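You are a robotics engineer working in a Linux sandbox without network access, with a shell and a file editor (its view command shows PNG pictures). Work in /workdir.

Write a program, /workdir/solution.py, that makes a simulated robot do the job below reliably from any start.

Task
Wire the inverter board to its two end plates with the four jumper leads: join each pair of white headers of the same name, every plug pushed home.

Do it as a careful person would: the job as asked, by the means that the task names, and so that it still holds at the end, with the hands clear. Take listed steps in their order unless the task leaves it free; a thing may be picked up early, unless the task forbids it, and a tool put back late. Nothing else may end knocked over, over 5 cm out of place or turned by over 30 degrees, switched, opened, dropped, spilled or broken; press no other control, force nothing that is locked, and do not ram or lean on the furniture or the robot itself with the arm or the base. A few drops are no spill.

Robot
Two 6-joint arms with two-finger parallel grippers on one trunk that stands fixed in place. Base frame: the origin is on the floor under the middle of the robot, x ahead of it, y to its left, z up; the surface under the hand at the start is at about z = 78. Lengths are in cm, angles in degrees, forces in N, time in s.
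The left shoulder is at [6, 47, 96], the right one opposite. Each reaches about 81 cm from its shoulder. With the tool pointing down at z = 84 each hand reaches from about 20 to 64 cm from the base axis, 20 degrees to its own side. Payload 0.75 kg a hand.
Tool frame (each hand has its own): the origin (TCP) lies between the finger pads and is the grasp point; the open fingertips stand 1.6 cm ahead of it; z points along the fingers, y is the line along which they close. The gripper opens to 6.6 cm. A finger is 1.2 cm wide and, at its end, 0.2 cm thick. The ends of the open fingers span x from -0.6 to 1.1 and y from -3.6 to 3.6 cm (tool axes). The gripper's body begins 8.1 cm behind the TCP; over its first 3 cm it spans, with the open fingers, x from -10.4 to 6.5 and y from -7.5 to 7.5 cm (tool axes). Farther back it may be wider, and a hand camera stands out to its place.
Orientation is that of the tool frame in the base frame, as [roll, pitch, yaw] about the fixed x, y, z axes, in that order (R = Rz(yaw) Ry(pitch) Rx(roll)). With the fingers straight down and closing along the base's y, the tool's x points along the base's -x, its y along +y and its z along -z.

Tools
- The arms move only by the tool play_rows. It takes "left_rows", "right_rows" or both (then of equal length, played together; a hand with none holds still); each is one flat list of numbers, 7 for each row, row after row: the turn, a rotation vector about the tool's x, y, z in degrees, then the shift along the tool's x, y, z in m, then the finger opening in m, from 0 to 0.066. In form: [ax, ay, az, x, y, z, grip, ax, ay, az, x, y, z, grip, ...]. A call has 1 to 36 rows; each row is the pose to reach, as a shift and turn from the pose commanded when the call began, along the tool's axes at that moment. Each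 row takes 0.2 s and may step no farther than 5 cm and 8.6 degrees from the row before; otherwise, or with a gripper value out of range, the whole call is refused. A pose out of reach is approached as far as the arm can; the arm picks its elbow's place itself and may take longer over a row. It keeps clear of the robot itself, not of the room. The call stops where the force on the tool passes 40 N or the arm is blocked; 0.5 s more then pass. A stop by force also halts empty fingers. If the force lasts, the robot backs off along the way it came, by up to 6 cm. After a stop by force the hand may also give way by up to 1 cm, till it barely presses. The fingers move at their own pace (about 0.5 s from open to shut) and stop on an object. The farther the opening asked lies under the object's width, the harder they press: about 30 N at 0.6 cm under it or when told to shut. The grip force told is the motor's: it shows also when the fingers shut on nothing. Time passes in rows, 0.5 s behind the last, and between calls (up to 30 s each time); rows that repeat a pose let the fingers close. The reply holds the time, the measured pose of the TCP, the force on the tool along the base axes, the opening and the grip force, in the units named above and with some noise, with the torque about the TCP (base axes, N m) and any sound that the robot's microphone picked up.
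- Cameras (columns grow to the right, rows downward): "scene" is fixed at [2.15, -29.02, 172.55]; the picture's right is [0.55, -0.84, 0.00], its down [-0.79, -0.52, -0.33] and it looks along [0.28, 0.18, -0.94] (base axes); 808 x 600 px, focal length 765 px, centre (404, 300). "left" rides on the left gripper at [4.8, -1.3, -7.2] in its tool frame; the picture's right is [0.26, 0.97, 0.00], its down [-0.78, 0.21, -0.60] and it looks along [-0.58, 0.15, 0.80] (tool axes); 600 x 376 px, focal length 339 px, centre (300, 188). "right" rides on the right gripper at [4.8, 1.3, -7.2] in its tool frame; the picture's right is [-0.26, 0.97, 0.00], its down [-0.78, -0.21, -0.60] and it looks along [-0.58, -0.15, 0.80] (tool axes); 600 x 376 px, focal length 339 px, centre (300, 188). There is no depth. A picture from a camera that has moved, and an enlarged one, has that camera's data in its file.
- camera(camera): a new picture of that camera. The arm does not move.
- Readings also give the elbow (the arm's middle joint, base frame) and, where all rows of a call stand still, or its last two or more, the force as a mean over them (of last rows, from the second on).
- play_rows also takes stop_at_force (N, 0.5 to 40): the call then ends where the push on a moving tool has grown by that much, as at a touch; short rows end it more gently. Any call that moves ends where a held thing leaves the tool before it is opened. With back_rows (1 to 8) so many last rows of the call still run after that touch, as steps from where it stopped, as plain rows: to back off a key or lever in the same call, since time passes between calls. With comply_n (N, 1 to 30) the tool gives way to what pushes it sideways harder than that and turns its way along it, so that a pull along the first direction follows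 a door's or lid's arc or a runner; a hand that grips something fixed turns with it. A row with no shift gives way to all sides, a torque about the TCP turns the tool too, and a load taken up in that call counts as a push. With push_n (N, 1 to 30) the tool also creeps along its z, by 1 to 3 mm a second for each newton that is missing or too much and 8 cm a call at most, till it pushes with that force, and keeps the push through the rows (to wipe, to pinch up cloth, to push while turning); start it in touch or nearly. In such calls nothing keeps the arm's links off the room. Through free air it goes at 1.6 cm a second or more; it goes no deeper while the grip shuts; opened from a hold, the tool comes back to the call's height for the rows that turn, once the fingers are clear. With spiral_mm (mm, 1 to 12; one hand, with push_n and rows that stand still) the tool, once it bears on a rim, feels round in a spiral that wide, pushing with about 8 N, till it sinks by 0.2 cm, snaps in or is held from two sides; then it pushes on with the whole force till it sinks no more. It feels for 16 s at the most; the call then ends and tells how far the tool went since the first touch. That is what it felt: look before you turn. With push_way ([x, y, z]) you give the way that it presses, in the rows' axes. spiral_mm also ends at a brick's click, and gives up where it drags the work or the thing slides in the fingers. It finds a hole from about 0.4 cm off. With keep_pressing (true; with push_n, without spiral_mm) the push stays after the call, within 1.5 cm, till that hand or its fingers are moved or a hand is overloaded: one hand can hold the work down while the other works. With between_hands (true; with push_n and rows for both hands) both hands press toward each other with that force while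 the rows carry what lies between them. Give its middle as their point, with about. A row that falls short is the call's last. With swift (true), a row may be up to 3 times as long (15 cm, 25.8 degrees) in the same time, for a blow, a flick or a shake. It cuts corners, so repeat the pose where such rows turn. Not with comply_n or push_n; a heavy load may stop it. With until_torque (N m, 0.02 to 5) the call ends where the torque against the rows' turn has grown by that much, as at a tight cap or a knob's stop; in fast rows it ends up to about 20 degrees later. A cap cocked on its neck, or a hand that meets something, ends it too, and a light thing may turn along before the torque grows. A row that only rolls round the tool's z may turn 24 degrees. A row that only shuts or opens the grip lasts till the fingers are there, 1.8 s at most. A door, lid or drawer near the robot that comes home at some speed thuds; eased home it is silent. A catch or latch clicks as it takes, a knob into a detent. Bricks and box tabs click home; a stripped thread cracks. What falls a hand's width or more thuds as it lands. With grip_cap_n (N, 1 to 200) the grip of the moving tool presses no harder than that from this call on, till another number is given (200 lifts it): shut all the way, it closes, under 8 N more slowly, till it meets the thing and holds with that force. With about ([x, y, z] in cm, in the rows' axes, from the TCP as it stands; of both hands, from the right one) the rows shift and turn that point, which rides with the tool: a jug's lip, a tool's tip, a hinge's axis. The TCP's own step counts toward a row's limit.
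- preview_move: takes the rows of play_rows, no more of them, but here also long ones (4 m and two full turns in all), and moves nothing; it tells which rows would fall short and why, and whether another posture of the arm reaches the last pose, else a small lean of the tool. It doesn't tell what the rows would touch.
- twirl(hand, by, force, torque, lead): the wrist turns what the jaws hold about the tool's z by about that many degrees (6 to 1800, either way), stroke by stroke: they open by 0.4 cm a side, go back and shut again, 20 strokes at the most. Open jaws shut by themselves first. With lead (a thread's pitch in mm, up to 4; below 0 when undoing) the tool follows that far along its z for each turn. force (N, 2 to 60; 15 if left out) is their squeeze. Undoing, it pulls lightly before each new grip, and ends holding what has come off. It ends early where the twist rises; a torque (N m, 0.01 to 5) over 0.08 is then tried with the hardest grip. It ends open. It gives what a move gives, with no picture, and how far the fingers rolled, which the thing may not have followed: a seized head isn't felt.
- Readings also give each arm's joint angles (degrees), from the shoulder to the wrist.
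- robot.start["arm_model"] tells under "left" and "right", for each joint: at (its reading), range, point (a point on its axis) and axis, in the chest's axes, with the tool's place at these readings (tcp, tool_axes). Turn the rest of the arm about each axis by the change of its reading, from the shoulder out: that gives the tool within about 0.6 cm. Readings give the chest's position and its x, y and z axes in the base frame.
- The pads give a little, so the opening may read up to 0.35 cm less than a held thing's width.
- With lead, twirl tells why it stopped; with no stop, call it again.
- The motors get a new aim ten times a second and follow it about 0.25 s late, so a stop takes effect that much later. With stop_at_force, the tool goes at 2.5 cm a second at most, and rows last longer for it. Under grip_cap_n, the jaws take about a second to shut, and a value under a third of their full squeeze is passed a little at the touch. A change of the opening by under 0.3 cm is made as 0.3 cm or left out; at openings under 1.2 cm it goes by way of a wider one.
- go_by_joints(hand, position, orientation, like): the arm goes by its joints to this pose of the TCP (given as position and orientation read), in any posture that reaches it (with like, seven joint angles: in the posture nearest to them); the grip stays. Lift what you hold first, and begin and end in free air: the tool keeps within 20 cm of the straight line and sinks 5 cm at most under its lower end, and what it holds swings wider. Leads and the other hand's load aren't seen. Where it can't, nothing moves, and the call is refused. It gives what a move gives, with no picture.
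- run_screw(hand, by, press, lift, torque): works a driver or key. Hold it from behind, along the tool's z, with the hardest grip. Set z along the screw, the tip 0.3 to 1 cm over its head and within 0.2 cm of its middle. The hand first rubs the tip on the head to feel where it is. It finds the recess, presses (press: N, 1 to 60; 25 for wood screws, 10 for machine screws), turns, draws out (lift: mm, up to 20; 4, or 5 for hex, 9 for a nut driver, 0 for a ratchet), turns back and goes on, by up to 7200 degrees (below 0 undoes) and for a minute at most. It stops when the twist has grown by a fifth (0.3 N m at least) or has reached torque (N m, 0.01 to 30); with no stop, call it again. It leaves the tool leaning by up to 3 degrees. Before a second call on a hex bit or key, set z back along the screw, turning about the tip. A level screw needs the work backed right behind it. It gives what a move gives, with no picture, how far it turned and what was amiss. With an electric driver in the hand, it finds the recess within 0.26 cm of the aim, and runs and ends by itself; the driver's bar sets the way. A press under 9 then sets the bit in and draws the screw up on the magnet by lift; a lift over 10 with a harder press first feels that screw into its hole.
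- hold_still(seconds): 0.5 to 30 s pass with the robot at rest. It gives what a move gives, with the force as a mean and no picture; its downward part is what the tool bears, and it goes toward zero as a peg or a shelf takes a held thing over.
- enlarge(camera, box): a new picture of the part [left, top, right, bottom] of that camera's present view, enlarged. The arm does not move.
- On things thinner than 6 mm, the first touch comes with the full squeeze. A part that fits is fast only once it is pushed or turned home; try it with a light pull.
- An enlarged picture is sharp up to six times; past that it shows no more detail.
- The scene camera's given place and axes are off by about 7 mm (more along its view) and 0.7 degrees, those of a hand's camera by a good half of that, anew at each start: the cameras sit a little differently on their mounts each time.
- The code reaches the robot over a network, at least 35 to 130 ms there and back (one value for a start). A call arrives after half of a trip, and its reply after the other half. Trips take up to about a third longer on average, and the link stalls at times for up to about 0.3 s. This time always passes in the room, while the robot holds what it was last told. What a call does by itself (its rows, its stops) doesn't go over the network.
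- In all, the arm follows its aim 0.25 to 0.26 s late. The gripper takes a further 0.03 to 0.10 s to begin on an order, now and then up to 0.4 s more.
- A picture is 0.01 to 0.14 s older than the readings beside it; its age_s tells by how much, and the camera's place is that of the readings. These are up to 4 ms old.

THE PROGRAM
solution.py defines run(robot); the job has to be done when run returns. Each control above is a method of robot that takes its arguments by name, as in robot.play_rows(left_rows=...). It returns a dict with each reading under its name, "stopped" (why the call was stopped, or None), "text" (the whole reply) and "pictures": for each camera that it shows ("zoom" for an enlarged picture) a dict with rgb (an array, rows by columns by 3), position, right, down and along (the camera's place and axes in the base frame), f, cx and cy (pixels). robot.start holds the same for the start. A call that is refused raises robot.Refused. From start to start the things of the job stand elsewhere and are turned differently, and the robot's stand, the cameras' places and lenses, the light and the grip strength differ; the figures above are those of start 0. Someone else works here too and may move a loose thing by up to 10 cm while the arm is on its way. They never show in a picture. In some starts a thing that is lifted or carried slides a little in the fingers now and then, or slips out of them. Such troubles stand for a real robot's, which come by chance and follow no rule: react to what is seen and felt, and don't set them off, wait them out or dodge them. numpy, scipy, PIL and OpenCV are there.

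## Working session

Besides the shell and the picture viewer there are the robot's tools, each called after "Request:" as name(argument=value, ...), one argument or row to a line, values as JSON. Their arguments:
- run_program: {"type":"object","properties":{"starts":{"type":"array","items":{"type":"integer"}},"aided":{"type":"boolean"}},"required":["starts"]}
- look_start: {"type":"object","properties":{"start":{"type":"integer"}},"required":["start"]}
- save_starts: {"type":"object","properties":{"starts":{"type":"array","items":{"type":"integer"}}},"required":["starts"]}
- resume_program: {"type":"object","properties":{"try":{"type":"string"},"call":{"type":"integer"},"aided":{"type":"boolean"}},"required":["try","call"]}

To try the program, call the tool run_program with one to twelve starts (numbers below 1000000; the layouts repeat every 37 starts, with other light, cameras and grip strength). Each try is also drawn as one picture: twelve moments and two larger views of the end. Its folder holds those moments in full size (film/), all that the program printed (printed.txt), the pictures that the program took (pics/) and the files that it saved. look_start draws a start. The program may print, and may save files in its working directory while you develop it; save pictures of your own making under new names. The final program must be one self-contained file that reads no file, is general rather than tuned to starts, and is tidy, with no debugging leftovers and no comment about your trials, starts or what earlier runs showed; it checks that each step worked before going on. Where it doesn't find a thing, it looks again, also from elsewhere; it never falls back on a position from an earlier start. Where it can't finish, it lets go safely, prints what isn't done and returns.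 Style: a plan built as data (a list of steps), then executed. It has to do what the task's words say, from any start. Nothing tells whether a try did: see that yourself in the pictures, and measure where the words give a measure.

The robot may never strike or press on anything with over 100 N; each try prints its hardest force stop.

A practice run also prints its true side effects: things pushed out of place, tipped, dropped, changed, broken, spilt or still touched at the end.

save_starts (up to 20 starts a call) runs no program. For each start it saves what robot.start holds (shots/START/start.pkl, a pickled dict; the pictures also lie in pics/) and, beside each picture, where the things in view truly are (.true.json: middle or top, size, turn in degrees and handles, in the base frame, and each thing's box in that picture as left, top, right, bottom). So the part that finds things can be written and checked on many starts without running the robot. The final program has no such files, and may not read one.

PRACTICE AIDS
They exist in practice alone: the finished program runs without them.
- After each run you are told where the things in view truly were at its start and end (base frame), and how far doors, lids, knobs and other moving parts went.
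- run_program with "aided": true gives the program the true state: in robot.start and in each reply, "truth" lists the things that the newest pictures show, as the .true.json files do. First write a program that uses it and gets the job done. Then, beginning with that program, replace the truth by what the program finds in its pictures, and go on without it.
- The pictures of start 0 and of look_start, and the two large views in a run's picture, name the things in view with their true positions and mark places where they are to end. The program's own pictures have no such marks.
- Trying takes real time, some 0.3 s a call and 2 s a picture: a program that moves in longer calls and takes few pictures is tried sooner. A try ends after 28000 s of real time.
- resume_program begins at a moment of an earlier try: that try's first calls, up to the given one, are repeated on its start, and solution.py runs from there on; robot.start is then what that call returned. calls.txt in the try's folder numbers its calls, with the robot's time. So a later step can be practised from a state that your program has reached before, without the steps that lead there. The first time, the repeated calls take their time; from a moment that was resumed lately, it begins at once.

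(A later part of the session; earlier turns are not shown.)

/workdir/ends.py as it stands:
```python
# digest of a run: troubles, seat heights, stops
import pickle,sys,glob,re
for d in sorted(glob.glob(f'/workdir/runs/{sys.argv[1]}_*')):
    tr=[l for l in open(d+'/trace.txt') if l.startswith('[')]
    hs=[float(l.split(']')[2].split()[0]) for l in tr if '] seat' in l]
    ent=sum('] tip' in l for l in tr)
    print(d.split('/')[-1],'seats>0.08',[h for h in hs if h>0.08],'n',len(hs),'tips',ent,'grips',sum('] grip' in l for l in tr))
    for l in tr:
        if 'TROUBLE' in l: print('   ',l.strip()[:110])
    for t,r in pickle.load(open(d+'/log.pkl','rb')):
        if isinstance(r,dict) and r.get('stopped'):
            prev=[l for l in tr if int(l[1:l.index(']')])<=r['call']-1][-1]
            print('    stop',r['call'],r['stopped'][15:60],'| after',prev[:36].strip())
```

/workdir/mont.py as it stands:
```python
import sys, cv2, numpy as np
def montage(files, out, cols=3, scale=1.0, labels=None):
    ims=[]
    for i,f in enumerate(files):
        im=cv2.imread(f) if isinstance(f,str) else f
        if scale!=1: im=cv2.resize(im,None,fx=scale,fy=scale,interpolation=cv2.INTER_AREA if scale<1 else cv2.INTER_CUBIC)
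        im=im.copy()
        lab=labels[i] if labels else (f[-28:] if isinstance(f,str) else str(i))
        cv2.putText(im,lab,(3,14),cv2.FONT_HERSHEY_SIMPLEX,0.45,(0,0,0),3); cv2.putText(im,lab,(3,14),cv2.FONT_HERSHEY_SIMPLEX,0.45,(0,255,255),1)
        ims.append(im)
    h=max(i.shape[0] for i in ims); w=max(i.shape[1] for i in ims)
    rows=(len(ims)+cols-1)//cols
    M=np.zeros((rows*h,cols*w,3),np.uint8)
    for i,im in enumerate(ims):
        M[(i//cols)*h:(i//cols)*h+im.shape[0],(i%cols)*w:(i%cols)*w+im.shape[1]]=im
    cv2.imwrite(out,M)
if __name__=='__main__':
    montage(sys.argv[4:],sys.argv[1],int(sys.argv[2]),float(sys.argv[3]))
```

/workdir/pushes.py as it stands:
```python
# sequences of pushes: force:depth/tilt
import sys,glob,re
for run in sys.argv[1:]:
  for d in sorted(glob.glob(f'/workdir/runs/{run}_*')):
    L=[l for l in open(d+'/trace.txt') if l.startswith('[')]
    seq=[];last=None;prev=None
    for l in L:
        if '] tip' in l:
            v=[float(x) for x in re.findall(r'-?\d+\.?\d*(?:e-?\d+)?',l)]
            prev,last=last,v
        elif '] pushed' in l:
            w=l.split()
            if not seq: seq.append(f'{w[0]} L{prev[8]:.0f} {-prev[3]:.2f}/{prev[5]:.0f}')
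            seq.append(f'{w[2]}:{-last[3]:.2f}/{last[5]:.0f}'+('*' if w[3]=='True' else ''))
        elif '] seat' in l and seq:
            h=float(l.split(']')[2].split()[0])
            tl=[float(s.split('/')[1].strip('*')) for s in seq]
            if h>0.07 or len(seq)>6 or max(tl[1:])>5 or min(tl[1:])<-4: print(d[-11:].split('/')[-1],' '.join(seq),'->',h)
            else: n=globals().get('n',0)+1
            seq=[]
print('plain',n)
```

Request:
run_program(
  starts=[9,10,13,14,20,23,25,26],
)

```text
start 9: the program ran to its end; ended at 577 s after 492 calls; force stops 0; side effects: none; picture: runs/043_start9/film.png
truly, at the start (base frame, cm): jumper lead middle [27.4, 9.9, 78.2]; white jumper plug middle [26.5, 20.4, 78.4], turned -175.0 degrees; white jumper plug middle [28.4, -0.5, 78.4], turned 5.0 degrees; jumper lead middle [27.2, -15.5, 78.2]; white jumper plug middle [27.3, -5.0, 78.4], turned 179.0 degrees; white jumper plug middle [27.0, -26.0, 78.4], turned -1.0 degrees; jumper lead middle [31.1, 10.3, 78.2]; white jumper plug middle [29.5, 20.7, 78.4], turned -171.0 degrees; white jumper plug middle [32.7, -0.1, 78.4], turned 9.0 degrees; jumper lead middle [34.8, -22.4, 78.2]; white jumper plug middle [32.0, -12.3, 78.4], turned -164.0 degrees; white jumper plug middle [37.7, -32.5, 78.4], turned 16.0 degrees; wiring chart middle [53.1, 6.5, 84.2], turned -90.0 degrees; terminal knob middle [57.7, 13.5, 79.1], turned -90.0 degrees; fan plate of the leaning inverter of the left stac middle [61.4, 11.1, 79.8], turned -90.0 degrees; terminal knob middle [58.5, -2.6, 79.1], turned -90.0 degrees
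truly, at the end (base frame, cm): jumper lead middle [39.2, 6.0, 85.6]; white jumper plug middle [38.8, 11.0, 80.7], turned -90.0 degrees; white jumper plug middle [38.8, 1.0, 80.7], turned -90.0 degrees; jumper lead middle [39.5, -15.9, 85.5]; white jumper plug middle [38.8, -11.0, 80.7], turned -89.0 degrees; white jumper plug middle [38.8, -21.0, 80.7], turned -90.0 degrees; jumper lead middle [38.6, 8.0, 82.1]; white jumper plug middle [38.8, 15.0, 80.8], turned -90.0 degrees; white jumper plug middle [38.8, 5.0, 80.7], turned -90.0 degrees; jumper lead middle [39.4, -12.0, 85.6]; white jumper plug middle [38.8, -7.0, 80.7], turned -90.0 degrees; white jumper plug middle [38.8, -17.0, 80.7], turned -90.0 degrees; ink pad middle [59.0, 23.8, 78.8], turned -90.0 degrees; wiring chart middle [53.1, 6.5, 84.2], turned -90.0 degrees; red rocker switch of the inverter in work middle [61.8, -28.3, 79.8], turned to -11.0 degrees (shut -11.0, open 11.0)
truly, parts that move: red rocker switch of the inverter in work turns from -11 (shut) to 11 (open) degrees: -11 at the start, -11 to -11 on the way, -11 at the end

start 10: the program ran to its end; ended at 490 s after 428 calls; force stops 0; side effects: none; picture: runs/043_start10/film.png
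truly, at the start (base frame, cm): jumper lead middle [27.1, 5.5, 78.2]; white jumper plug middle [27.4, 16.0, 78.4], turned 178.0 degrees; white jumper plug middle [26.8, -5.0, 78.4], turned -2.0 degrees; jumper lead middle [29.4, -23.2, 78.2]; white jumper plug middle [29.9, -12.7, 78.4], turned 177.0 degrees; white jumper plug middle [28.8, -33.7, 78.4], turned -3.0 degrees; jumper lead middle [33.9, 6.9, 78.2]; white jumper plug middle [35.4, 17.2, 78.4], turned 171.0 degrees; white jumper plug middle [32.3, -3.5, 78.4], turned -9.0 degrees; jumper lead middle [35.4, -26.0, 78.2]; white jumper plug middle [33.5, -15.7, 78.4], turned -170.0 degrees; white jumper plug middle [37.3, -36.3, 78.4], turned 10.0 degrees; route card middle [53.8, -18.0, 78.1], turned -87.0 degrees; wiring chart middle [53.1, 1.5, 84.2], turned -90.0 degrees; red rocker switch of the inverter in work middle [61.8, -33.3, 79.8], turned to -11.0 degrees (shut -11.0, open 11.0); terminal knob middle [64.8, -18.4, 79.1], turned -89.0 degrees
truly, at the end (base frame, cm): jumper lead middle [39.7, 5.0, 85.5]; white jumper plug middle [38.8, 10.0, 80.7], turned -89.0 degrees; white jumper plug middle [38.8, 0.0, 80.7], turned -89.0 degrees; jumper lead middle [39.6, -21.0, 85.5]; white jumper plug middle [38.8, -16.0, 80.7], turned -90.0 degrees; white jumper plug middle [38.8, -26.0, 80.7], turned -90.0 degrees; jumper lead middle [39.5, 1.0, 85.6]; white jumper plug middle [38.8, 6.0, 80.7], turned -90.0 degrees; white jumper plug middle [38.8, -4.0, 80.7], turned -90.0 degrees; jumper lead middle [39.5, -17.0, 85.5]; white jumper plug middle [38.8, -12.0, 80.7], turned -90.0 degrees; white jumper plug middle [38.8, -22.0, 80.7], turned -90.0 degrees; ink pad middle [59.0, 18.8, 78.8], turned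 -90.0 degrees; wiring chart middle [53.1, 1.5, 84.2], turned -90.0 degrees; red rocker switch of the inverter in work middle [61.8, -33.3, 79.8], turned to -11.0 degrees (shut -11.0, open 11.0)
truly, parts that move: red rocker switch of the inverter in work turns from -11 (shut) to 11 (open) degrees: -11 at the start, -11 to -11 on the way, -11 at the end

start 13: the program ran to its end; ended at 543 s after 463 calls; force stops 0; side effects: none; picture: runs/043_start13/film.png
truly, at the start (base frame, cm): jumper lead middle [31.0, 8.0, 78.2]; white jumper plug middle [30.2, 18.5, 78.4], turned -176.0 degrees; white jumper plug middle [31.7, -2.4, 78.4], turned 4.0 degrees; jumper lead middle [34.8, -10.5, 78.2]; white jumper plug middle [34.4, 0.0, 78.4], turned -178.0 degrees; white jumper plug middle [35.1, -21.0, 78.4], turned 2.0 degrees; jumper lead middle [36.6, 14.3, 78.2]; white jumper plug middle [38.3, 24.6, 78.4], turned 171.0 degrees; white jumper plug middle [34.9, 3.9, 78.4], turned -9.0 degrees; jumper lead middle [38.5, -17.5, 78.2]; white jumper plug middle [36.5, -7.2, 78.4], turned -169.0 degrees; white jumper plug middle [40.6, -27.8, 78.4], turned 11.0 degrees; route card middle [58.8, -13.0, 78.1], turned -87.0 degrees; wiring chart middle [58.1, 6.5, 84.2], turned -90.0 degrees; red rocker switch of the inverter in work middle [66.8, -28.3, 79.8], turned to -11.0 degrees (shut -11.0, open 11.0); terminal knob middle [62.8, 13.4, 79.1], turned -90.0 degrees
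truly, at the end (base frame, cm): jumper lead middle [44.4, 5.9, 85.6]; white jumper plug middle [43.8, 11.0, 80.7], turned -90.0 degrees; white jumper plug middle [43.8, 1.0, 80.7], turned -90.0 degrees; jumper lead middle [44.5, -15.9, 85.5]; white jumper plug middle [43.8, -11.0, 80.7], turned -89.0 degrees; white jumper plug middle [43.8, -21.0, 80.7], turned -90.0 degrees; jumper lead middle [44.6, 9.9, 85.6]; white jumper plug middle [43.8, 15.0, 80.7], turned -89.0 degrees; white jumper plug middle [43.8, 5.0, 80.7], turned -89.0 degrees; jumper lead middle [44.3, -12.0, 85.6]; white jumper plug middle [43.8, -7.0, 80.7], turned -90.0 degrees; white jumper plug middle [43.8, -17.0, 80.7], turned -90.0 degrees; ink pad middle [64.0, 23.8, 78.8], turned -90.0 degrees; wiring chart middle [58.1, 6.5, 84.2], turned -90.0 degrees; terminal knob middle [62.8, 13.4, 79.1], turned -90.0 degrees
truly, parts that move: red rocker switch of the inverter in work turns from -11 (shut) to 11 (open) degrees: -11 at the start, -11 to -11 on the way, -11 at the end

start 14: the program ran to its end; ended at 456 s after 404 calls; force stops 0; side effects: none; picture: runs/043_start14/film.png
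truly, at the start (base frame, cm): jumper lead middle [38.1, 15.4, 78.2]; white jumper plug middle [39.5, 25.8, 78.4], turned 172.0 degrees; white jumper plug middle [36.7, 5.0, 78.4], turned -8.0 degrees; jumper lead middle [41.4, -14.5, 78.2]; white jumper plug middle [41.2, -4.0, 78.4], turned -179.0 degrees; white jumper plug middle [41.6, -25.0, 78.4], turned 1.0 degrees; jumper lead middle [41.4, 19.3, 78.2]; white jumper plug middle [41.5, 29.8, 78.4], turned 180.0 degrees; white jumper plug middle [41.3, 8.9, 78.4], turned 0.0 degrees; jumper lead middle [43.0, -8.8, 78.2]; white jumper plug middle [41.7, 1.7, 78.4], turned -173.0 degrees; white jumper plug middle [44.2, -19.2, 78.4], turned 7.0 degrees; route card middle [63.8, -8.0, 78.1], turned -87.0 degrees; red rocker switch of the inverter in work middle [71.8, -23.3, 79.8], turned to -11.0 degrees (shut -11.0, open 11.0); wiring chart middle [63.1, 11.5, 84.2], turned -90.0 degrees; outlet plate of the inverter in work middle [73.8, -26.5, 79.1], turned 90.0 degrees
truly, at the end (base frame, cm): jumper lead middle [49.4, 10.9, 85.6]; white jumper plug middle [48.8, 16.0, 80.7], turned -90.0 degrees; white jumper plug middle [48.8, 6.0, 80.7], turned -90.0 degrees; jumper lead middle [49.5, -11.2, 85.3]; white jumper plug middle [48.8, -6.0, 80.7], turned -90.0 degrees; white jumper plug middle [48.8, -16.0, 80.7], turned -90.0 degrees; jumper lead middle [49.6, 14.9, 85.5]; white jumper plug middle [48.8, 20.0, 80.7], turned -90.0 degrees; white jumper plug middle [48.8, 10.0, 80.7], turned -90.0 degrees; jumper lead middle [49.4, -6.9, 85.6]; white jumper plug middle [48.8, -2.0, 80.7], turned -90.0 degrees; white jumper plug middle [48.8, -12.0, 80.7], turned -90.0 degrees; ink pad middle [69.0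, 28.8, 78.8], turned -90.0 degrees; wiring chart middle [63.1, 11.5, 84.2], turned -90.0 degrees; terminal knob middle [67.8, 18.4, 79.1], turned -90.0 degrees; red rocker switch of the inverter in work middle [71.8, -23.3, 79.8], turned to -11.0 degrees (shut -11.0, open 11.0)
truly, parts that move: red rocker switch of the inverter in work turns from -11 (shut) to 11 (open) degrees: -11 at the start, -11 to -11 on the way, -11 at the end

start 20: the program ran to its end; ended at 508 s after 432 calls; force stops 0; side effects: none; picture: runs/043_start20/film.png
truly, at the start (base frame, cm): jumper lead middle [35.7, 12.5, 78.2]; white jumper plug middle [35.5, 23.0, 78.4], turned -179.0 degrees; white jumper plug middle [35.9, 2.1, 78.4], turned 1.0 degrees; jumper lead middle [42.1, -20.0, 78.4]; white jumper plug middle [39.8, -9.7, 78.4], turned -168.0 degrees; white jumper plug middle [44.3, -30.2, 78.4], turned 12.0 degrees; jumper lead middle [39.7, 15.5, 78.2]; white jumper plug middle [39.5, 26.0, 78.4], turned -179.0 degrees; white jumper plug middle [40.0, 5.0, 78.4], turned 1.0 degrees; jumper lead middle [41.6, -13.8, 78.2]; white jumper plug middle [42.3, -3.4, 78.4], turned 176.0 degrees; white jumper plug middle [41.0, -24.3, 78.4], turned -2.0 degrees
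truly, at the end (base frame, cm): jumper lead middle [49.3, 11.0, 85.6]; white jumper plug middle [48.8, 16.0, 80.7], turned -90.0 degrees; white jumper plug middle [48.8, 6.0, 80.7], turned -90.0 degrees; jumper lead middle [49.8, -11.0, 85.5]; white jumper plug middle [48.8, -6.0, 80.7], turned -90.0 degrees; white jumper plug middle [48.8, -16.0, 80.7], turned -90.0 degrees; jumper lead middle [49.3, 14.9, 85.6]; white jumper plug middle [48.8, 20.0, 80.7], turned -90.0 degrees; white jumper plug middle [48.8, 10.0, 80.7], turned -90.0 degrees; jumper lead middle [49.6, -7.0, 85.5]; white jumper plug middle [48.8, -2.0, 80.7], turned -90.0 degrees; white jumper plug middle [48.8, -12.0, 80.7], turned -90.0 degrees; ink pad middle [69.0, 28.8, 78.8], turned -90.0 degrees; wiring chart middle [63.1, 11.5, 84.2], turned -90.0 degrees; outlet plate of the inverter in work middle [73.8, -26.5, 79.1], turned 90.0 degrees
truly, parts that move: red rocker switch of the inverter in work turns from -11 (shut) to 11 (open) degrees: -11 at the start, -11 to -11 on the way, -11 at the end; fan rotor of the flat inverter of the left stack turns from 0 (shut) to 360 (open) degrees: 0 at the start, 0 to 0 on the way, 0 at the end

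start 23: the program ran to its end; ended at 556 s after 455 calls; force stops 0; side effects: none; picture: runs/043_start23/film.png
truly, at the start (base frame, cm): jumper lead middle [36.6, 12.4, 78.2]; white jumper plug middle [37.4, 22.9, 78.4], turned 175.0 degrees; white jumper plug middle [35.7, 2.0, 78.4], turned -5.0 degrees; jumper lead middle [43.6, -10.0, 78.4]; white jumper plug middle [40.1, -0.1, 78.4], turned -159.0 degrees; white jumper plug middle [46.6, -20.0, 78.4], turned 14.0 degrees; jumper lead middle [42.4, 20.3, 78.2]; white jumper plug middle [43.4, 30.8, 78.4], turned 175.0 degrees; white jumper plug middle [41.5, 9.9, 78.4], turned -5.0 degrees; jumper lead middle [42.6, -5.0, 78.2]; white jumper plug middle [43.5, 5.4, 78.4], turned 176.0 degrees; white jumper plug middle [41.9, -15.5, 78.4], turned -2.0 degrees; route card middle [63.8, -3.0, 78.1], turned -87.0 degrees; wiring chart middle [63.1, 16.5, 84.2], turned -90.0 degrees; terminal knob middle [67.8, 23.4, 79.1], turned -90.0 degrees; red rocker switch of the inverter in work middle [71.8, -18.3, 79.8], turned to -11.0 degrees (shut -11.0, open 11.0)
truly, at the end (base frame, cm): jumper lead middle [49.6, 20.0, 85.6]; white jumper plug middle [48.8, 25.0, 80.7], turned -90.0 degrees; white jumper plug middle [48.8, 15.0, 80.7], turned -90.0 degrees; jumper lead middle [49.6, -6.0, 85.5]; white jumper plug middle [48.8, -1.0, 80.7], turned -90.0 degrees; white jumper plug middle [48.8, -11.0, 80.7], turned -90.0 degrees; jumper lead middle [49.4, 15.9, 85.6]; white jumper plug middle [48.8, 21.0, 80.7], turned -90.0 degrees; white jumper plug middle [48.8, 11.0, 80.7], turned -89.0 degrees; jumper lead middle [49.4, -2.0, 85.6]; white jumper plug middle [48.8, 3.0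, 80.7], turned -90.0 degrees; white jumper plug middle [48.8, -7.0, 80.7], turned -90.0 degrees; ink pad middle [69.0, 33.8, 78.8], turned -90.0 degrees; red rocker switch of the inverter in work middle [71.8, -18.3, 79.8], turned to -11.0 degrees (shut -11.0, open 11.0); wiring chart middle [63.1, 16.5, 84.2], turned -90.0 degrees; outlet plate of the inverter in work middle [73.8, -21.5, 79.1], turned 90.0 degrees
truly, parts that move: red rocker switch of the inverter in work turns from -11 (shut) to 11 (open) degrees: -11 at the start, -11 to -11 on the way, -11 at the end; fan rotor of the flat inverter of the left stack turns from 0 (shut) to 360 (open) degrees: 0 at the start, 0 to 0 on the way, 0 at the end

start 25: the program ran to its end; ended at 502 s after 433 calls; force stops 0; side effects: none; picture: runs/043_start25/film.png
truly, at the start (base frame, cm): jumper lead middle [33.7, 12.6, 78.2]; white jumper plug middle [35.7, 22.9, 78.4], turned 169.0 degrees; white jumper plug middle [31.8, 2.3, 78.4], turned -11.0 degrees; jumper lead middle [33.4, -1.2, 78.2]; white jumper plug middle [34.5, 9.2, 78.4], turned 174.0 degrees; white jumper plug middle [32.4, -11.7, 78.4], turned -6.0 degrees; jumper lead middle [39.0, 15.1, 78.2]; white jumper plug middle [39.1, 25.6, 78.4], turned 180.0 degrees; white jumper plug middle [39.0, 4.7, 78.4], turned 0.0 degrees; jumper lead middle [37.7, -14.0, 78.2]; white jumper plug middle [36.2, -3.6, 78.4], turned -172.0 degrees; white jumper plug middle [39.2, -24.4, 78.4], turned 8.0 degrees; wiring chart middle [58.1, 11.5, 84.2], turned -90.0 degrees; terminal knob middle [62.8, 18.4, 79.1], turned -90.0 degrees; fan plate of the leaning inverter of the left stac middle [66.4, 16.0, 79.8], turned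 -90.0 degrees; terminal knob middle [63.5, 2.4, 79.1], turned -90.0 degrees
truly, at the end (base frame, cm): jumper lead middle [44.4, 14.9, 85.5]; white jumper plug middle [43.8, 20.0, 80.7], turned -90.0 degrees; white jumper plug middle [43.8, 10.0, 80.7], turned -90.0 degrees; jumper lead middle [44.3, -7.0, 85.6]; white jumper plug middle [43.8, -2.0, 80.7], turned -90.0 degrees; white jumper plug middle [43.8, -12.0, 80.7], turned -90.0 degrees; jumper lead middle [44.3, 10.9, 85.6]; white jumper plug middle [43.8, 16.0, 80.7], turned -90.0 degrees; white jumper plug middle [43.8, 6.0, 80.7], turned -89.0 degrees; jumper lead middle [44.5, -10.9, 85.5]; white jumper plug middle [43.8, -6.0, 80.7], turned -90.0 degrees; white jumper plug middle [43.8, -16.0, 80.7], turned -90.0 degrees; ink pad middle [64.0, 28.8, 78.8], turned -90.0 degrees; wiring chart middle [58.1, 11.5, 84.2], turned -90.0 degrees; terminal knob middle [62.8, 18.4, 79.1], turned -90.0 degrees; red rocker switch of the inverter in work middle [66.8, -23.3, 79.8], turned to -11.0 degrees (shut -11.0, open 11.0)
truly, parts that move: red rocker switch of the inverter in work turns from -11 (shut) to 11 (open) degrees: -11 at the start, -11 to -11 on the way, -11 at the end

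start 26: the program ran to its end; ended at 544 s after 447 calls; force stops 0; side effects: none; picture: runs/043_start26/film.png
truly, at the start (base frame, cm): jumper lead middle [27.5, 6.7, 78.2]; white jumper plug middle [27.8, 17.2, 78.4], turned 179.0 degrees; white jumper plug middle [27.3, -3.7, 78.4], turned -1.0 degrees; jumper lead middle [27.2, -22.2, 78.2]; white jumper plug middle [25.9, -11.8, 78.4], turned -173.0 degrees; white jumper plug middle [28.6, -32.6, 78.4], turned 7.0 degrees; jumper lead middle [33.5, 6.6, 78.2]; white jumper plug middle [33.3, 17.0, 78.4], turned -174.0 degrees; white jumper plug middle [32.7, -3.9, 78.4], turned -8.0 degrees; jumper lead middle [34.0, -23.1, 78.2]; white jumper plug middle [30.7, -13.2, 78.4], turned -162.0 degrees; white jumper plug middle [37.3, -33.1, 78.4], turned 18.0 degrees; route card middle [53.8, -18.0, 78.1], turned -87.0 degrees; wiring chart middle [53.1, 1.5, 84.2], turned -90.0 degrees; red rocker switch of the inverter in work middle [61.8, -33.3, 79.8], turned to -11.0 degrees (shut -11.0, open 11.0); terminal knob middle [57.7, 8.5, 79.1], turned -90.0 degrees
truly, at the end (base frame, cm): jumper lead middle [39.7, 4.9, 85.5]; white jumper plug middle [38.8, 10.0, 80.7], turned -90.0 degrees; white jumper plug middle [38.8, 0.0, 80.7], turned -90.0 degrees; jumper lead middle [39.7, -21.0, 85.5]; white jumper plug middle [38.8, -16.0, 80.7], turned -90.0 degrees; white jumper plug middle [38.8, -26.0, 80.7], turned -90.0 degrees; jumper lead middle [39.5, 1.0, 85.6]; white jumper plug middle [38.8, 6.0, 80.7], turned -90.0 degrees; white jumper plug middle [38.8, -4.0, 80.7], turned -91.0 degrees; jumper lead middle [39.5, -17.0, 85.5]; white jumper plug middle [38.8, -12.0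, 80.7], turned -89.0 degrees; white jumper plug middle [38.8, -22.0, 80.7], turned -90.0 degrees; ink pad middle [59.0, 18.8, 78.8], turned -90.0 degrees; wiring chart middle [53.1, 1.5, 84.2], turned -90.0 degrees; red rocker switch of the inverter in work middle [61.8, -33.3, 79.8], turned to -11.0 degrees (shut -11.0, open 11.0); terminal knob middle [57.7, 8.5, 79.1], turned -90.0 degrees
truly, parts that move: red rocker switch of the inverter in work turns from -11 (shut) to 11 (open) degrees: -11 at the start, -11 to -11 on the way, -11 at the end
```

```bash
cd /workdir && python3 ends.py 043; python3 pushes.py 042 043 | cut -c1-150; ls runs/043_start9/film | tail -4; python3 mont.py tmp/m.jpg 1 0.9 $(ls runs/043_start9/dbg_*face.jpg | tail -1)
```

```text
043_start10 seats>0.08 [] n 16 tips 54 grips 9
043_start13 seats>0.08 [0.12] n 17 tips 64 grips 10
043_start14 seats>0.08 [] n 16 tips 54 grips 8
043_start20 seats>0.08 [] n 16 tips 58 grips 8
043_start23 seats>0.08 [] n 16 tips 57 grips 10
043_start25 seats>0.08 [] n 16 tips 56 grips 9
043_start26 seats>0.08 [] n 16 tips 55 grips 10
043_start9 seats>0.08 [0.1, 0.11] n 18 tips 76 grips 10
042_start11 [447] L19 0.39/7 4:0.60/6 9:0.74/5* 14:0.75/5* -> 0.11
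042_start24 [344] L37 0.20/-2 4:0.51/6 9:0.54/5 14:0.79/6* 19:0.89/6* -> 0.04
043_start13 [61] L36 0.29/4 4:0.36/1 9:0.45/1 14:0.66/5 19:0.74/5* 24:0.74/5* -> 0.12
043_start9 [83] L33 0.23/0 4:0.43/1 9:0.42/-0 14:0.83/0* 19:0.83/0* -> 0.1
043_start9 [156] L35 0.28/-0 4:0.45/-0 9:0.73/0* 14:0.48/-23* -> 0.11
plain 81
08_304s.png
09_377s.png
10_469s.png
11_577s.png
```

View /workdir/tmp/m.jpg

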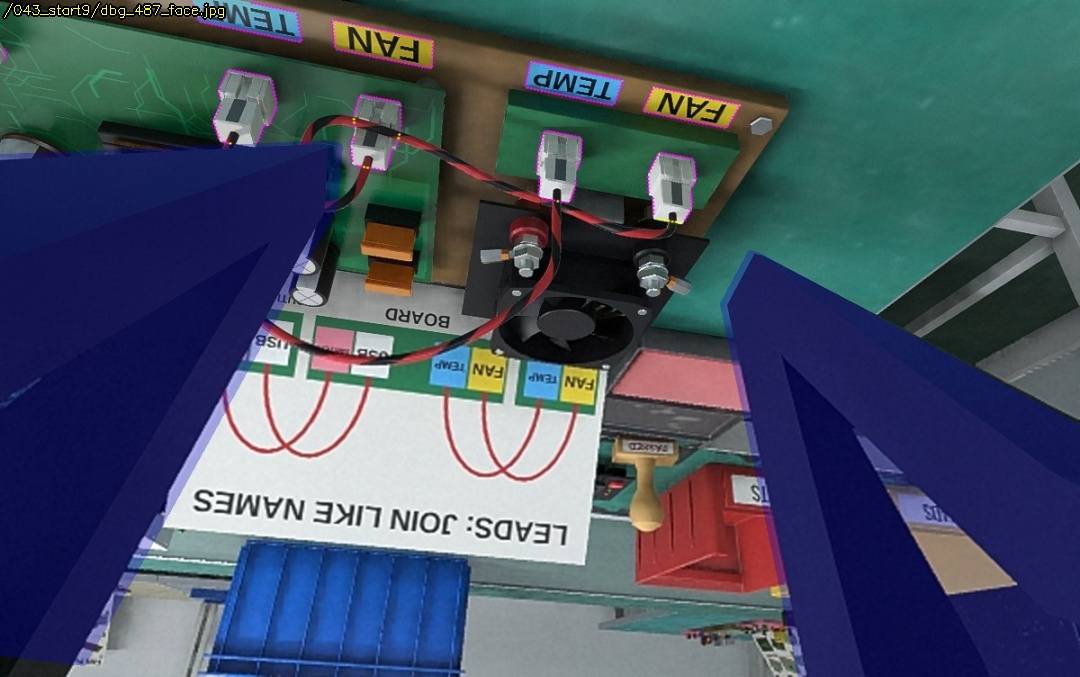

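Request:
run_program(
  starts=[28,29,30,31,32,33,34,35,36],
)

```text
start 28: the program ran to its end; ended at 531 s after 481 calls; force stops 0; side effects: none; picture: runs/044_start28/film.png
truly, at the start (base frame, cm): jumper lead middle [32.8, 7.1, 78.2]; white jumper plug middle [33.0, 17.6, 78.4], turned 179.0 degrees; white jumper plug middle [32.5, -3.3, 78.4], turned -1.0 degrees; jumper lead middle [33.1, -20.3, 78.2]; white jumper plug middle [31.9, -9.9, 78.4], turned -174.0 degrees; white jumper plug middle [34.3, -30.7, 78.4], turned 6.0 degrees; jumper lead middle [36.5, 5.8, 78.2]; white jumper plug middle [35.7, 16.2, 78.4], turned -176.0 degrees; white jumper plug middle [37.3, -4.7, 78.4], turned 4.0 degrees; jumper lead middle [38.6, -24.2, 78.2]; white jumper plug middle [35.8, -14.1, 78.4], turned -164.0 degrees; white jumper plug middle [41.5, -34.3, 78.4], turned 16.0 degrees; wiring chart middle [58.1, 1.5, 84.2], turned -90.0 degrees; route card middle [58.8, -18.0, 78.1], turned -87.0 degrees; terminal knob middle [63.5, -7.6, 79.1], turned -90.0 degrees; red rocker switch of the inverter in work middle [66.8, -33.3, 79.8], turned to -11.0 degrees (shut -11.0, open 11.0)
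truly, at the end (base frame, cm): jumper lead middle [44.4, 5.0, 85.6]; white jumper plug middle [43.8, 10.0, 80.7], turned -89.0 degrees; white jumper plug middle [43.8, 0.0, 80.7], turned -90.0 degrees; jumper lead middle [44.6, -20.9, 85.5]; white jumper plug middle [43.8, -16.0, 80.7], turned -90.0 degrees; white jumper plug middle [43.8, -26.0, 80.7], turned -90.0 degrees; jumper lead middle [44.3, 1.0, 85.6]; white jumper plug middle [43.8, 6.0, 80.7], turned -89.0 degrees; white jumper plug middle [43.8, -4.0, 80.7], turned -90.0 degrees; jumper lead middle [44.4, -16.9, 85.6]; white jumper plug middle [43.8, -12.0, 80.7], turned -90.0 degrees; white jumper plug middle [43.8, -22.0, 80.7], turned -90.0 degrees; ink pad middle [64.0, 18.8, 78.8], turned -90.0 degrees; red rocker switch of the inverter in work middle [66.8, -33.3, 79.8], turned to -11.0 degrees (shut -11.0, open 11.0); wiring chart middle [58.1, 1.5, 84.2], turned -90.0 degrees; outlet plate of the inverter in work middle [68.8, -36.5, 79.1], turned 90.0 degrees
truly, parts that move: red rocker switch of the inverter in work turns from -11 (shut) to 11 (open) degrees: -11 at the start, -11 to -11 on the way, -11 at the end; fan rotor of the leaning inverter of the left stac turns from 0 (shut) to 360 (open) degrees: 0 at the start, 0 to 0 on the way, 0 at the end; fan rotor of the flat inverter of the left stack turns from 0 (shut) to 360 (open) degrees: 0 at the start, 0 to 0 on the way, 0 at the end

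start 29: the program ran to its end; ended at 511 s after 451 calls; force stops 0; side effects: none; picture: runs/044_start29/film.png
truly, at the start (base frame, cm): jumper lead middle [26.5, 11.7, 78.2]; white jumper plug middle [27.0, 22.2, 78.4], turned 177.0 degrees; white jumper plug middle [26.0, 1.3, 78.4], turned -3.0 degrees; jumper lead middle [29.4, -16.2, 78.4]; white jumper plug middle [29.0, -5.8, 78.4], turned -177.0 degrees; white jumper plug middle [29.4, -26.7, 78.4], turned -2.0 degrees; jumper lead middle [33.2, 16.4, 78.2]; white jumper plug middle [35.4, 26.6, 78.4], turned 168.0 degrees; white jumper plug middle [31.1, 6.1, 78.4], turned -12.0 degrees; jumper lead middle [29.7, -12.2, 78.2]; white jumper plug middle [34.1, -2.7, 78.4], turned 149.0 degrees; white jumper plug middle [26.7, -22.2, 78.4], turned -12.0 degrees; route card middle [53.8, -8.0, 78.1], turned -87.0 degrees; wiring chart middle [53.1, 11.5, 84.2], turned -90.0 degrees; terminal knob middle [58.5, 2.4, 79.1], turned -90.0 degrees; red rocker switch of the inverter in work middle [61.8, -23.3, 79.8], turned to -11.0 degrees (shut -11.0, open 11.0)
truly, at the end (base frame, cm): jumper lead middle [39.6, 14.9, 85.5]; white jumper plug middle [38.8, 20.0, 80.7], turned -90.0 degrees; white jumper plug middle [38.8, 10.0, 80.7], turned -90.0 degrees; jumper lead middle [39.7, -10.9, 85.5]; white jumper plug middle [38.8, -6.0, 80.8], turned -91.0 degrees; white jumper plug middle [38.8, -16.0, 80.7], turned -90.0 degrees; jumper lead middle [39.5, 11.0, 85.6]; white jumper plug middle [38.8, 16.0, 80.7], turned -90.0 degrees; white jumper plug middle [38.8, 6.0, 80.7], turned -89.0 degrees; jumper lead middle [39.4, -6.9, 85.5]; white jumper plug middle [38.8, -2.0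, 80.7], turned -90.0 degrees; white jumper plug middle [38.8, -12.0, 80.7], turned -90.0 degrees; ink pad middle [59.0, 28.8, 78.8], turned -90.0 degrees; wiring chart middle [53.1, 11.5, 84.2], turned -90.0 degrees; red rocker switch of the inverter in work middle [61.8, -23.3, 79.8], turned to -11.0 degrees (shut -11.0, open 11.0)
truly, parts that move: red rocker switch of the inverter in work turns from -11 (shut) to 11 (open) degrees: -11 at the start, -11 to -11 on the way, -11 at the end; fan rotor of the leaning inverter of the left stac turns from 0 (shut) to 360 (open) degrees: 0 at the start, 0 to 0 on the way, 0 at the end

start 30: the program ran to its end; ended at 893 s after 746 calls; force stops 2, the hardest at 40 N; side effects: none; picture: runs/044_start30/film.png
truly, at the start (base frame, cm): jumper lead middle [30.7, 9.6, 78.2]; white jumper plug middle [31.0, 20.1, 78.4], turned -180.0 degrees; white jumper plug middle [30.2, -0.8, 78.4], turned -5.0 degrees; jumper lead middle [40.5, -28.0, 78.3]; white jumper plug middle [36.0, -18.5, 78.4], turned -154.0 degrees; white jumper plug middle [45.1, -37.4, 78.4], turned 26.0 degrees; jumper lead middle [31.1, 4.4, 78.3]; white jumper plug middle [30.9, 14.9, 78.7], turned -178.0 degrees; white jumper plug middle [31.2, -6.1, 78.4], turned 0.0 degrees; jumper lead middle [38.0, -25.3, 78.2]; white jumper plug middle [38.4, -14.8, 78.4], turned 178.0 degrees; white jumper plug middle [37.5, -35.8, 78.4], turned -2.0 degrees; wiring chart middle [58.1, 1.5, 84.2], turned -90.0 degrees; route card middle [58.8, -18.0, 78.1], turned -87.0 degrees
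truly, at the end (base frame, cm): jumper lead middle [30.7, 9.6, 78.2]; white jumper plug middle [31.0, 20.1, 78.4], turned -180.0 degrees; white jumper plug middle [30.2, -0.8, 78.4], turned -4.0 degrees; jumper lead middle [44.6, -17.0, 85.6]; white jumper plug middle [43.8, -12.0, 80.7], turned -90.0 degrees; white jumper plug middle [43.8, -22.0, 80.7], turned -90.0 degrees; jumper lead middle [43.7, 5.6, 81.5]; white jumper plug middle [37.6, 6.6, 78.6], turned -62.0 degrees; white jumper plug middle [43.8, 0.0, 80.7], turned -89.0 degrees; jumper lead middle [44.8, -20.9, 85.4]; white jumper plug middle [43.8, -16.0, 80.7], turned -90.0 degrees; white jumper plug middle [43.8, -26.0, 80.7], turned -90.0 degrees; ink pad middle [64.0, 18.8, 78.8], turned -90.0 degrees; wiring chart middle [58.1, 1.5, 84.2], turned -90.0 degrees; terminal knob middle [62.7, 8.4, 79.1], turned -90.0 degrees; outlet plate of the inverter in work middle [68.8, -36.5, 79.1], turned 90.0 degrees
truly, parts that move: red rocker switch of the inverter in work turns from -11 (shut) to 11 (open) degrees: -11 at the start, -11 to -11 on the way, -11 at the end; fan rotor of the leaning inverter of the left stac turns from 0 (shut) to 360 (open) degrees: 0 at the start, 0 to 0 on the way, 0 at the end
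second_end ('left', 0): the lead's free plug was not found before the jig
second_end ('left', 0): the plug does not come out
second_end ('left', 0): the lead's free plug was not found before the jig
second_end ('right', 0): the lead's free plug was not found before the jig
second_end ('left', 0): the lead's free plug was not found before the jig
second_end ('left', 0): the plug does not come out
second_end ('left', 0): the lead's free plug was not found before the jig
not done: header 1 from the left has no plug that is home
not done: header 2 from the left has no plug that is home
not done: header 4 from the left has no plug that is home

start 31: the program ran to its end; ended at 599 s after 528 calls; force stops 0; side effects: none; picture: runs/044_start31/film.png
truly, at the start (base frame, cm): jumper lead middle [34.6, 19.6, 78.2]; white jumper plug middle [34.7, 30.1, 78.4], turned 178.0 degrees; white jumper plug middle [34.7, 9.1, 78.4], turned 1.0 degrees; jumper lead middle [32.4, -12.2, 78.2]; white jumper plug middle [31.0, -1.8, 78.4], turned -173.0 degrees; white jumper plug middle [33.7, -22.6, 78.4], turned 7.0 degrees; jumper lead middle [34.1, 13.3, 78.4]; white jumper plug middle [36.6, 23.5, 78.4], turned 166.0 degrees; white jumper plug middle [31.8, 3.1, 78.4], turned -12.0 degrees; jumper lead middle [37.5, -12.1, 78.2]; white jumper plug middle [35.2, -1.9, 78.4], turned -167.0 degrees; white jumper plug middle [39.8, -22.3, 78.4], turned 13.0 degrees; wiring chart middle [58.1, 11.5, 84.2], turned -90.0 degrees; route card middle [58.8, -8.0, 78.1], turned -87.0 degrees; ink pad middle [64.0, 28.8, 78.8], turned -90.0 degrees; red battery cable middle [69.1, 11.0, 82.4]
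truly, at the end (base frame, cm): jumper lead middle [44.7, 14.8, 85.5]; white jumper plug middle [43.8, 20.0, 80.7], turned -90.0 degrees; white jumper plug middle [43.8, 10.0, 80.7], turned -90.0 degrees; jumper lead middle [44.6, -10.9, 85.5]; white jumper plug middle [43.8, -6.0, 80.7], turned -90.0 degrees; white jumper plug middle [43.8, -16.0, 80.7], turned -90.0 degrees; jumper lead middle [44.5, 11.0, 85.6]; white jumper plug middle [43.8, 16.0, 80.7], turned -89.0 degrees; white jumper plug middle [43.8, 6.0, 80.8], turned -90.0 degrees; jumper lead middle [44.4, -7.0, 85.6]; white jumper plug middle [43.8, -2.0, 80.7], turned -90.0 degrees; white jumper plug middle [43.8, -12.0, 80.7], turned -90.0 degrees; ink pad middle [64.0, 28.8, 78.8], turned -90.0 degrees; red rocker switch of the inverter in work middle [66.8, -23.3, 79.8], turned to -11.0 degrees (shut -11.0, open 11.0); wiring chart middle [58.1, 11.5, 84.2], turned -90.0 degrees; outlet plate of the inverter in work middle [68.8, -26.5, 79.1], turned 90.0 degrees
truly, parts that move: red rocker switch of the inverter in work turns from -11 (shut) to 11 (open) degrees: -11 at the start, -11 to -11 on the way, -11 at the end
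second_end ('left', 0): the lead's free plug was not found before the jig

start 32: the program ran to its end; ended at 824 s after 663 calls; force stops 0; side effects: none; picture: runs/044_start32/film.png
truly, at the start (base frame, cm): jumper lead middle [37.6, 16.5, 78.2]; white jumper plug middle [39.8, 26.7, 78.4], turned 169.0 degrees; white jumper plug middle [34.5, 6.5, 78.4], turned -23.0 degrees; jumper lead middle [39.2, 4.3, 78.2]; white jumper plug middle [39.3, 14.8, 78.4], turned 180.0 degrees; white jumper plug middle [39.1, -6.2, 78.4], turned -1.0 degrees; jumper lead middle [42.0, 22.0, 78.2]; white jumper plug middle [40.3, 32.3, 78.4], turned -171.0 degrees; white jumper plug middle [43.7, 11.6, 78.4], turned 9.0 degrees; jumper lead middle [35.8, 1.1, 78.4]; white jumper plug middle [35.5, 11.6, 78.5], turned -175.0 degrees; white jumper plug middle [35.4, -9.4, 78.4], turned -5.0 degrees; wiring chart middle [63.1, 16.5, 84.2], turned -90.0 degrees; route card middle [63.8, -3.0, 78.1], turned -87.0 degrees; terminal knob middle [67.7, 23.5, 79.1], turned -90.0 degrees; ink pad middle [69.0, 33.8, 78.8], turned -90.0 degrees
truly, at the end (base frame, cm): jumper lead middle [49.3, 16.0, 85.6]; white jumper plug middle [48.8, 21.0, 80.8], turned -90.0 degrees; white jumper plug middle [48.8, 11.0, 80.8], turned -90.0 degrees; jumper lead middle [49.5, -2.0, 85.5]; white jumper plug middle [48.8, 3.0, 80.7], turned -90.0 degrees; white jumper plug middle [48.8, -7.0, 80.7], turned -90.0 degrees; jumper lead middle [49.4, 19.9, 85.6]; white jumper plug middle [48.8, 25.0, 80.8], turned -90.0 degrees; white jumper plug middle [48.8, 15.0, 80.8], turned -90.0 degrees; jumper lead middle [49.6, -5.9, 85.4]; white jumper plug middle [48.8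, -1.0, 80.7], turned -90.0 degrees; white jumper plug middle [48.8, -11.0, 80.7], turned -90.0 degrees; ink pad middle [69.0, 33.8, 78.8], turned -90.0 degrees; red rocker switch of the inverter in work middle [71.8, -18.3, 79.8], turned to -11.0 degrees (shut -11.0, open 11.0); wiring chart middle [63.1, 16.5, 84.2], turned -90.0 degrees
truly, parts that move: red rocker switch of the inverter in work turns from -11 (shut) to 11 (open) degrees: -11 at the start, -11 to -11 on the way, -11 at the end
second_end ('left', 1): the fingers do not get round the plug
second_end ('left', 1): the plug is not where it was seen

start 33: the program ran to its end; ended at 676 s after 552 calls; force stops 0; side effects: none; picture: runs/044_start33/film.png
truly, at the start (base frame, cm): jumper lead middle [31.3, 17.9, 78.2]; white jumper plug middle [31.1, 28.4, 78.4], turned -179.0 degrees; white jumper plug middle [31.5, 7.4, 78.4], turned 1.0 degrees; jumper lead middle [36.3, -11.6, 78.4]; white jumper plug middle [30.5, -2.9, 78.4], turned -147.0 degrees; white jumper plug middle [42.2, -20.2, 78.4], turned 34.0 degrees; jumper lead middle [38.3, 21.0, 78.2]; white jumper plug middle [40.7, 31.2, 78.4], turned 167.0 degrees; white jumper plug middle [35.9, 10.8, 78.4], turned -13.0 degrees; jumper lead middle [35.2, -6.5, 78.2]; white jumper plug middle [35.2, 3.9, 78.4], turned -180.0 degrees; white jumper plug middle [35.5, -17.0, 78.4], turned 2.0 degrees; wiring chart middle [58.1, 16.5, 84.2], turned -90.0 degrees; route card middle [58.8, -3.0, 78.1], turned -87.0 degrees; terminal knob middle [62.8, 23.4, 79.1], turned -90.0 degrees; terminal knob middle [63.5, 7.4, 79.1], turned -90.0 degrees
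truly, at the end (base frame, cm): jumper lead middle [44.6, 20.3, 85.6]; white jumper plug middle [43.8, 25.0, 80.7], turned -90.0 degrees; white jumper plug middle [43.8, 15.0, 80.7], turned -90.0 degrees; jumper lead middle [44.8, -6.0, 85.5]; white jumper plug middle [43.8, -1.0, 80.7], turned -90.0 degrees; white jumper plug middle [43.8, -11.0, 80.7], turned -90.0 degrees; jumper lead middle [44.3, 15.8, 85.5]; white jumper plug middle [43.8, 21.0, 80.7], turned -90.0 degrees; white jumper plug middle [43.8, 11.0, 80.7], turned -90.0 degrees; jumper lead middle [44.5, -2.0, 85.6]; white jumper plug middle [43.8, 3.0, 80.7], turned -90.0 degrees; white jumper plug middle [43.8, -7.0, 80.7], turned -90.0 degrees; ink pad middle [64.0, 33.8, 78.8], turned -90.0 degrees; wiring chart middle [58.1, 16.5, 84.2], turned -90.0 degrees; red rocker switch of the inverter in work middle [66.8, -18.3, 79.8], turned to -11.0 degrees (shut -11.0, open 11.0); terminal knob middle [62.8, 23.4, 79.1], turned -90.0 degrees
truly, parts that move: red rocker switch of the inverter in work turns from -11 (shut) to 11 (open) degrees: -11 at the start, -11 to -11 on the way, -11 at the end; fan rotor of the leaning inverter of the left stac turns from 0 (shut) to 360 (open) degrees: 0 at the start, 0 to 0 on the way, 0 at the end
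second_end ('left', 1): the plug is not where it was seen
second_end ('left', 1): the plug is not where it was seen

start 34: the program ran to its end; ended at 591 s after 472 calls; force stops 0; side effects: none; picture: runs/044_start34/film.png
truly, at the start (base frame, cm): jumper lead middle [43.0, 6.8, 78.2]; white jumper plug middle [44.8, 17.1, 78.4], turned 170.0 degrees; white jumper plug middle [41.2, -3.6, 78.4], turned -10.0 degrees; jumper lead middle [44.2, -15.8, 78.2]; white jumper plug middle [44.8, -5.4, 78.4], turned 177.0 degrees; white jumper plug middle [43.6, -26.3, 78.4], turned -3.0 degrees; jumper lead middle [50.2, 9.2, 78.2]; white jumper plug middle [52.7, 19.3, 78.4], turned 163.0 degrees; white jumper plug middle [48.4, -1.2, 78.4], turned -9.0 degrees; jumper lead middle [47.8, -15.8, 78.2]; white jumper plug middle [48.4, -5.4, 78.4], turned 176.0 degrees; white jumper plug middle [47.1, -26.3, 78.4], turned -4.0 degrees; wiring chart middle [68.1, 1.5, 84.2], turned -90.0 degrees
truly, at the end (base frame, cm): jumper lead middle [54.5, 4.9, 85.6]; white jumper plug middle [53.8, 10.0, 80.7], turned -89.0 degrees; white jumper plug middle [53.8, 0.0, 80.7], turned -90.0 degrees; jumper lead middle [54.7, -21.4, 85.3]; white jumper plug middle [53.8, -16.0, 80.7], turned -90.0 degrees; white jumper plug middle [53.8, -26.0, 80.7], turned -90.0 degrees; jumper lead middle [54.4, 1.0, 85.6]; white jumper plug middle [53.8, 6.0, 80.7], turned -90.0 degrees; white jumper plug middle [53.8, -4.0, 80.7], turned -90.0 degrees; jumper lead middle [54.2, -17.0, 85.6]; white jumper plug middle [53.8, -12.0, 80.7], turned -90.0 degrees; white jumper plug middle [53.8, -22.0, 80.7], turned -90.0 degrees; ink pad middle [74.0, 18.8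, 78.8], turned -90.0 degrees; red rocker switch of the inverter in work middle [76.8, -33.3, 79.8], turned to -11.0 degrees (shut -11.0, open 11.0); wiring chart middle [68.1, 1.5, 84.2], turned -90.0 degrees; outlet plate of the inverter in work middle [78.8, -36.5, 79.1], turned 90.0 degrees
truly, parts that move: red rocker switch of the inverter in work turns from -11 (shut) to 11 (open) degrees: -11 at the start, -11 to -11 on the way, -11 at the end; fan rotor of the leaning inverter of the left stac turns from 0 (shut) to 360 (open) degrees: 0 at the start, 0 to 0 on the way, 0 at the end; fan rotor of the flat inverter of the left stack turns from 0 (shut) to 360 (open) degrees: 0 at the start, 0 to 0 on the way, 0 at the end
first_end ('left', 0): the jig was not found
first_end ('left', 0): the jig was not found
first_end ('left', 1): the jig was not found
first_end ('left', 1): the jig was not found
first_end ('left', 1): the jig was not found

start 35: the program ran to its end; ended at 511 s after 441 calls; force stops 0; side effects: none; picture: runs/044_start35/film.png
truly, at the start (base frame, cm): jumper lead middle [26.6, 16.6, 78.2]; white jumper plug middle [27.4, 27.1, 78.4], turned 175.0 degrees; white jumper plug middle [25.7, 6.2, 78.4], turned -5.0 degrees; jumper lead middle [28.3, -10.6, 78.2]; white jumper plug middle [26.8, -0.2, 78.4], turned -172.0 degrees; white jumper plug middle [29.7, -20.9, 78.4], turned 8.0 degrees; jumper lead middle [31.4, 16.3, 78.2]; white jumper plug middle [33.1, 26.6, 78.4], turned 171.0 degrees; white jumper plug middle [29.6, 5.9, 78.4], turned -9.0 degrees; jumper lead middle [34.0, -13.7, 78.2]; white jumper plug middle [30.4, -3.9, 78.4], turned -159.0 degrees; white jumper plug middle [38.1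, -23.4, 78.4], turned 27.0 degrees; wiring chart middle [53.1, 11.5, 84.2], turned -90.0 degrees; terminal knob middle [57.8, 18.5, 79.1], turned -90.0 degrees; ink pad middle [59.0, 28.8, 78.8], turned -90.0 degrees; fan plate of the leaning inverter of the left stac middle [61.4, 16.1, 79.8], turned -90.0 degrees
truly, at the end (base frame, cm): jumper lead middle [39.5, 14.9, 85.5]; white jumper plug middle [38.8, 20.0, 80.7], turned -90.0 degrees; white jumper plug middle [38.8, 10.0, 80.7], turned -90.0 degrees; jumper lead middle [39.4, -10.9, 85.6]; white jumper plug middle [38.8, -6.0, 80.7], turned -90.0 degrees; white jumper plug middle [38.8, -16.0, 80.7], turned -90.0 degrees; jumper lead middle [39.4, 11.0, 85.6]; white jumper plug middle [38.8, 16.0, 80.7], turned -90.0 degrees; white jumper plug middle [38.8, 6.0, 80.7], turned -90.0 degrees; jumper lead middle [39.2, -7.0, 85.6]; white jumper plug middle [38.8, -2.0, 80.7], turned -90.0 degrees; white jumper plug middle [38.8, -12.0, 80.7], turned -90.0 degrees; ink pad middle [59.0, 28.8, 78.8], turned -90.0 degrees; red rocker switch of the inverter in work middle [61.8, -23.3, 79.8], turned to -11.0 degrees (shut -11.0, open 11.0); wiring chart middle [53.1, 11.5, 84.2], turned -90.0 degrees; terminal knob middle [57.8, 18.5, 79.1], turned -90.0 degrees
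truly, parts that move: red rocker switch of the inverter in work turns from -11 (shut) to 11 (open) degrees: -11 at the start, -11 to -11 on the way, -11 at the end

start 36: the program ran to its end; ended at 502 s after 456 calls; force stops 0; side effects: none; picture: runs/044_start36/film.png
truly, at the start (base frame, cm): jumper lead middle [33.0, 7.3, 78.2]; white jumper plug middle [32.1, 17.7, 78.4], turned -175.0 degrees; white jumper plug middle [33.8, -3.2, 78.4], turned 5.0 degrees; jumper lead middle [34.8, -22.3, 78.2]; white jumper plug middle [35.3, -11.9, 78.4], turned 177.0 degrees; white jumper plug middle [34.3, -32.8, 78.4], turned -3.0 degrees; jumper lead middle [36.6, 3.3, 78.2]; white jumper plug middle [39.3, 13.5, 78.4], turned 165.0 degrees; white jumper plug middle [34.0, -6.8, 78.4], turned -15.0 degrees; jumper lead middle [36.4, -16.9, 78.2]; white jumper plug middle [37.5, -6.5, 78.4], turned 174.0 degrees; white jumper plug middle [35.4, -27.3, 78.4], turned -6.0 degrees; wiring chart middle [58.1, 1.5, 84.2], turned -90.0 degrees; route card middle [58.8, -18.0, 78.1], turned -87.0 degrees; terminal knob middle [62.7, 8.4, 79.1], turned -90.0 degrees; fan plate of the leaning inverter of the left stac middle [66.4, 6.0, 79.8], turned -90.0 degrees
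truly, at the end (base frame, cm): jumper lead middle [44.6, 4.9, 85.5]; white jumper plug middle [43.8, 10.0, 80.7], turned -90.0 degrees; white jumper plug middle [43.8, 0.0, 80.7], turned -90.0 degrees; jumper lead middle [44.3, -20.9, 85.6]; white jumper plug middle [43.8, -16.0, 80.7], turned -90.0 degrees; white jumper plug middle [43.8, -26.0, 80.7], turned -89.0 degrees; jumper lead middle [44.4, 1.0, 85.6]; white jumper plug middle [43.8, 6.0, 80.7], turned -90.0 degrees; white jumper plug middle [43.8, -4.0, 80.7], turned -90.0 degrees; jumper lead middle [44.2, -16.9, 85.6]; white jumper plug middle [43.8, -12.0, 80.7], turned -90.0 degrees; white jumper plug middle [43.8, -22.0, 80.7], turned -90.0 degrees; ink pad middle [64.0, 18.8, 78.8], turned -90.0 degrees; red rocker switch of the inverter in work middle [66.8, -33.3, 79.8], turned to -11.0 degrees (shut -11.0, open 11.0); wiring chart middle [58.1, 1.5, 84.2], turned -90.0 degrees; outlet plate of the inverter in work middle [68.8, -36.5, 79.1], turned 90.0 degrees
truly, parts that move: red rocker switch of the inverter in work turns from -11 (shut) to 11 (open) degrees: -11 at the start, -11 to -11 on the way, -11 at the end; fan rotor of the flat inverter of the left stack turns from 0 (shut) to 360 (open) degrees: 0 at the start, 0 to 0 on the way, 0 at the end
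```

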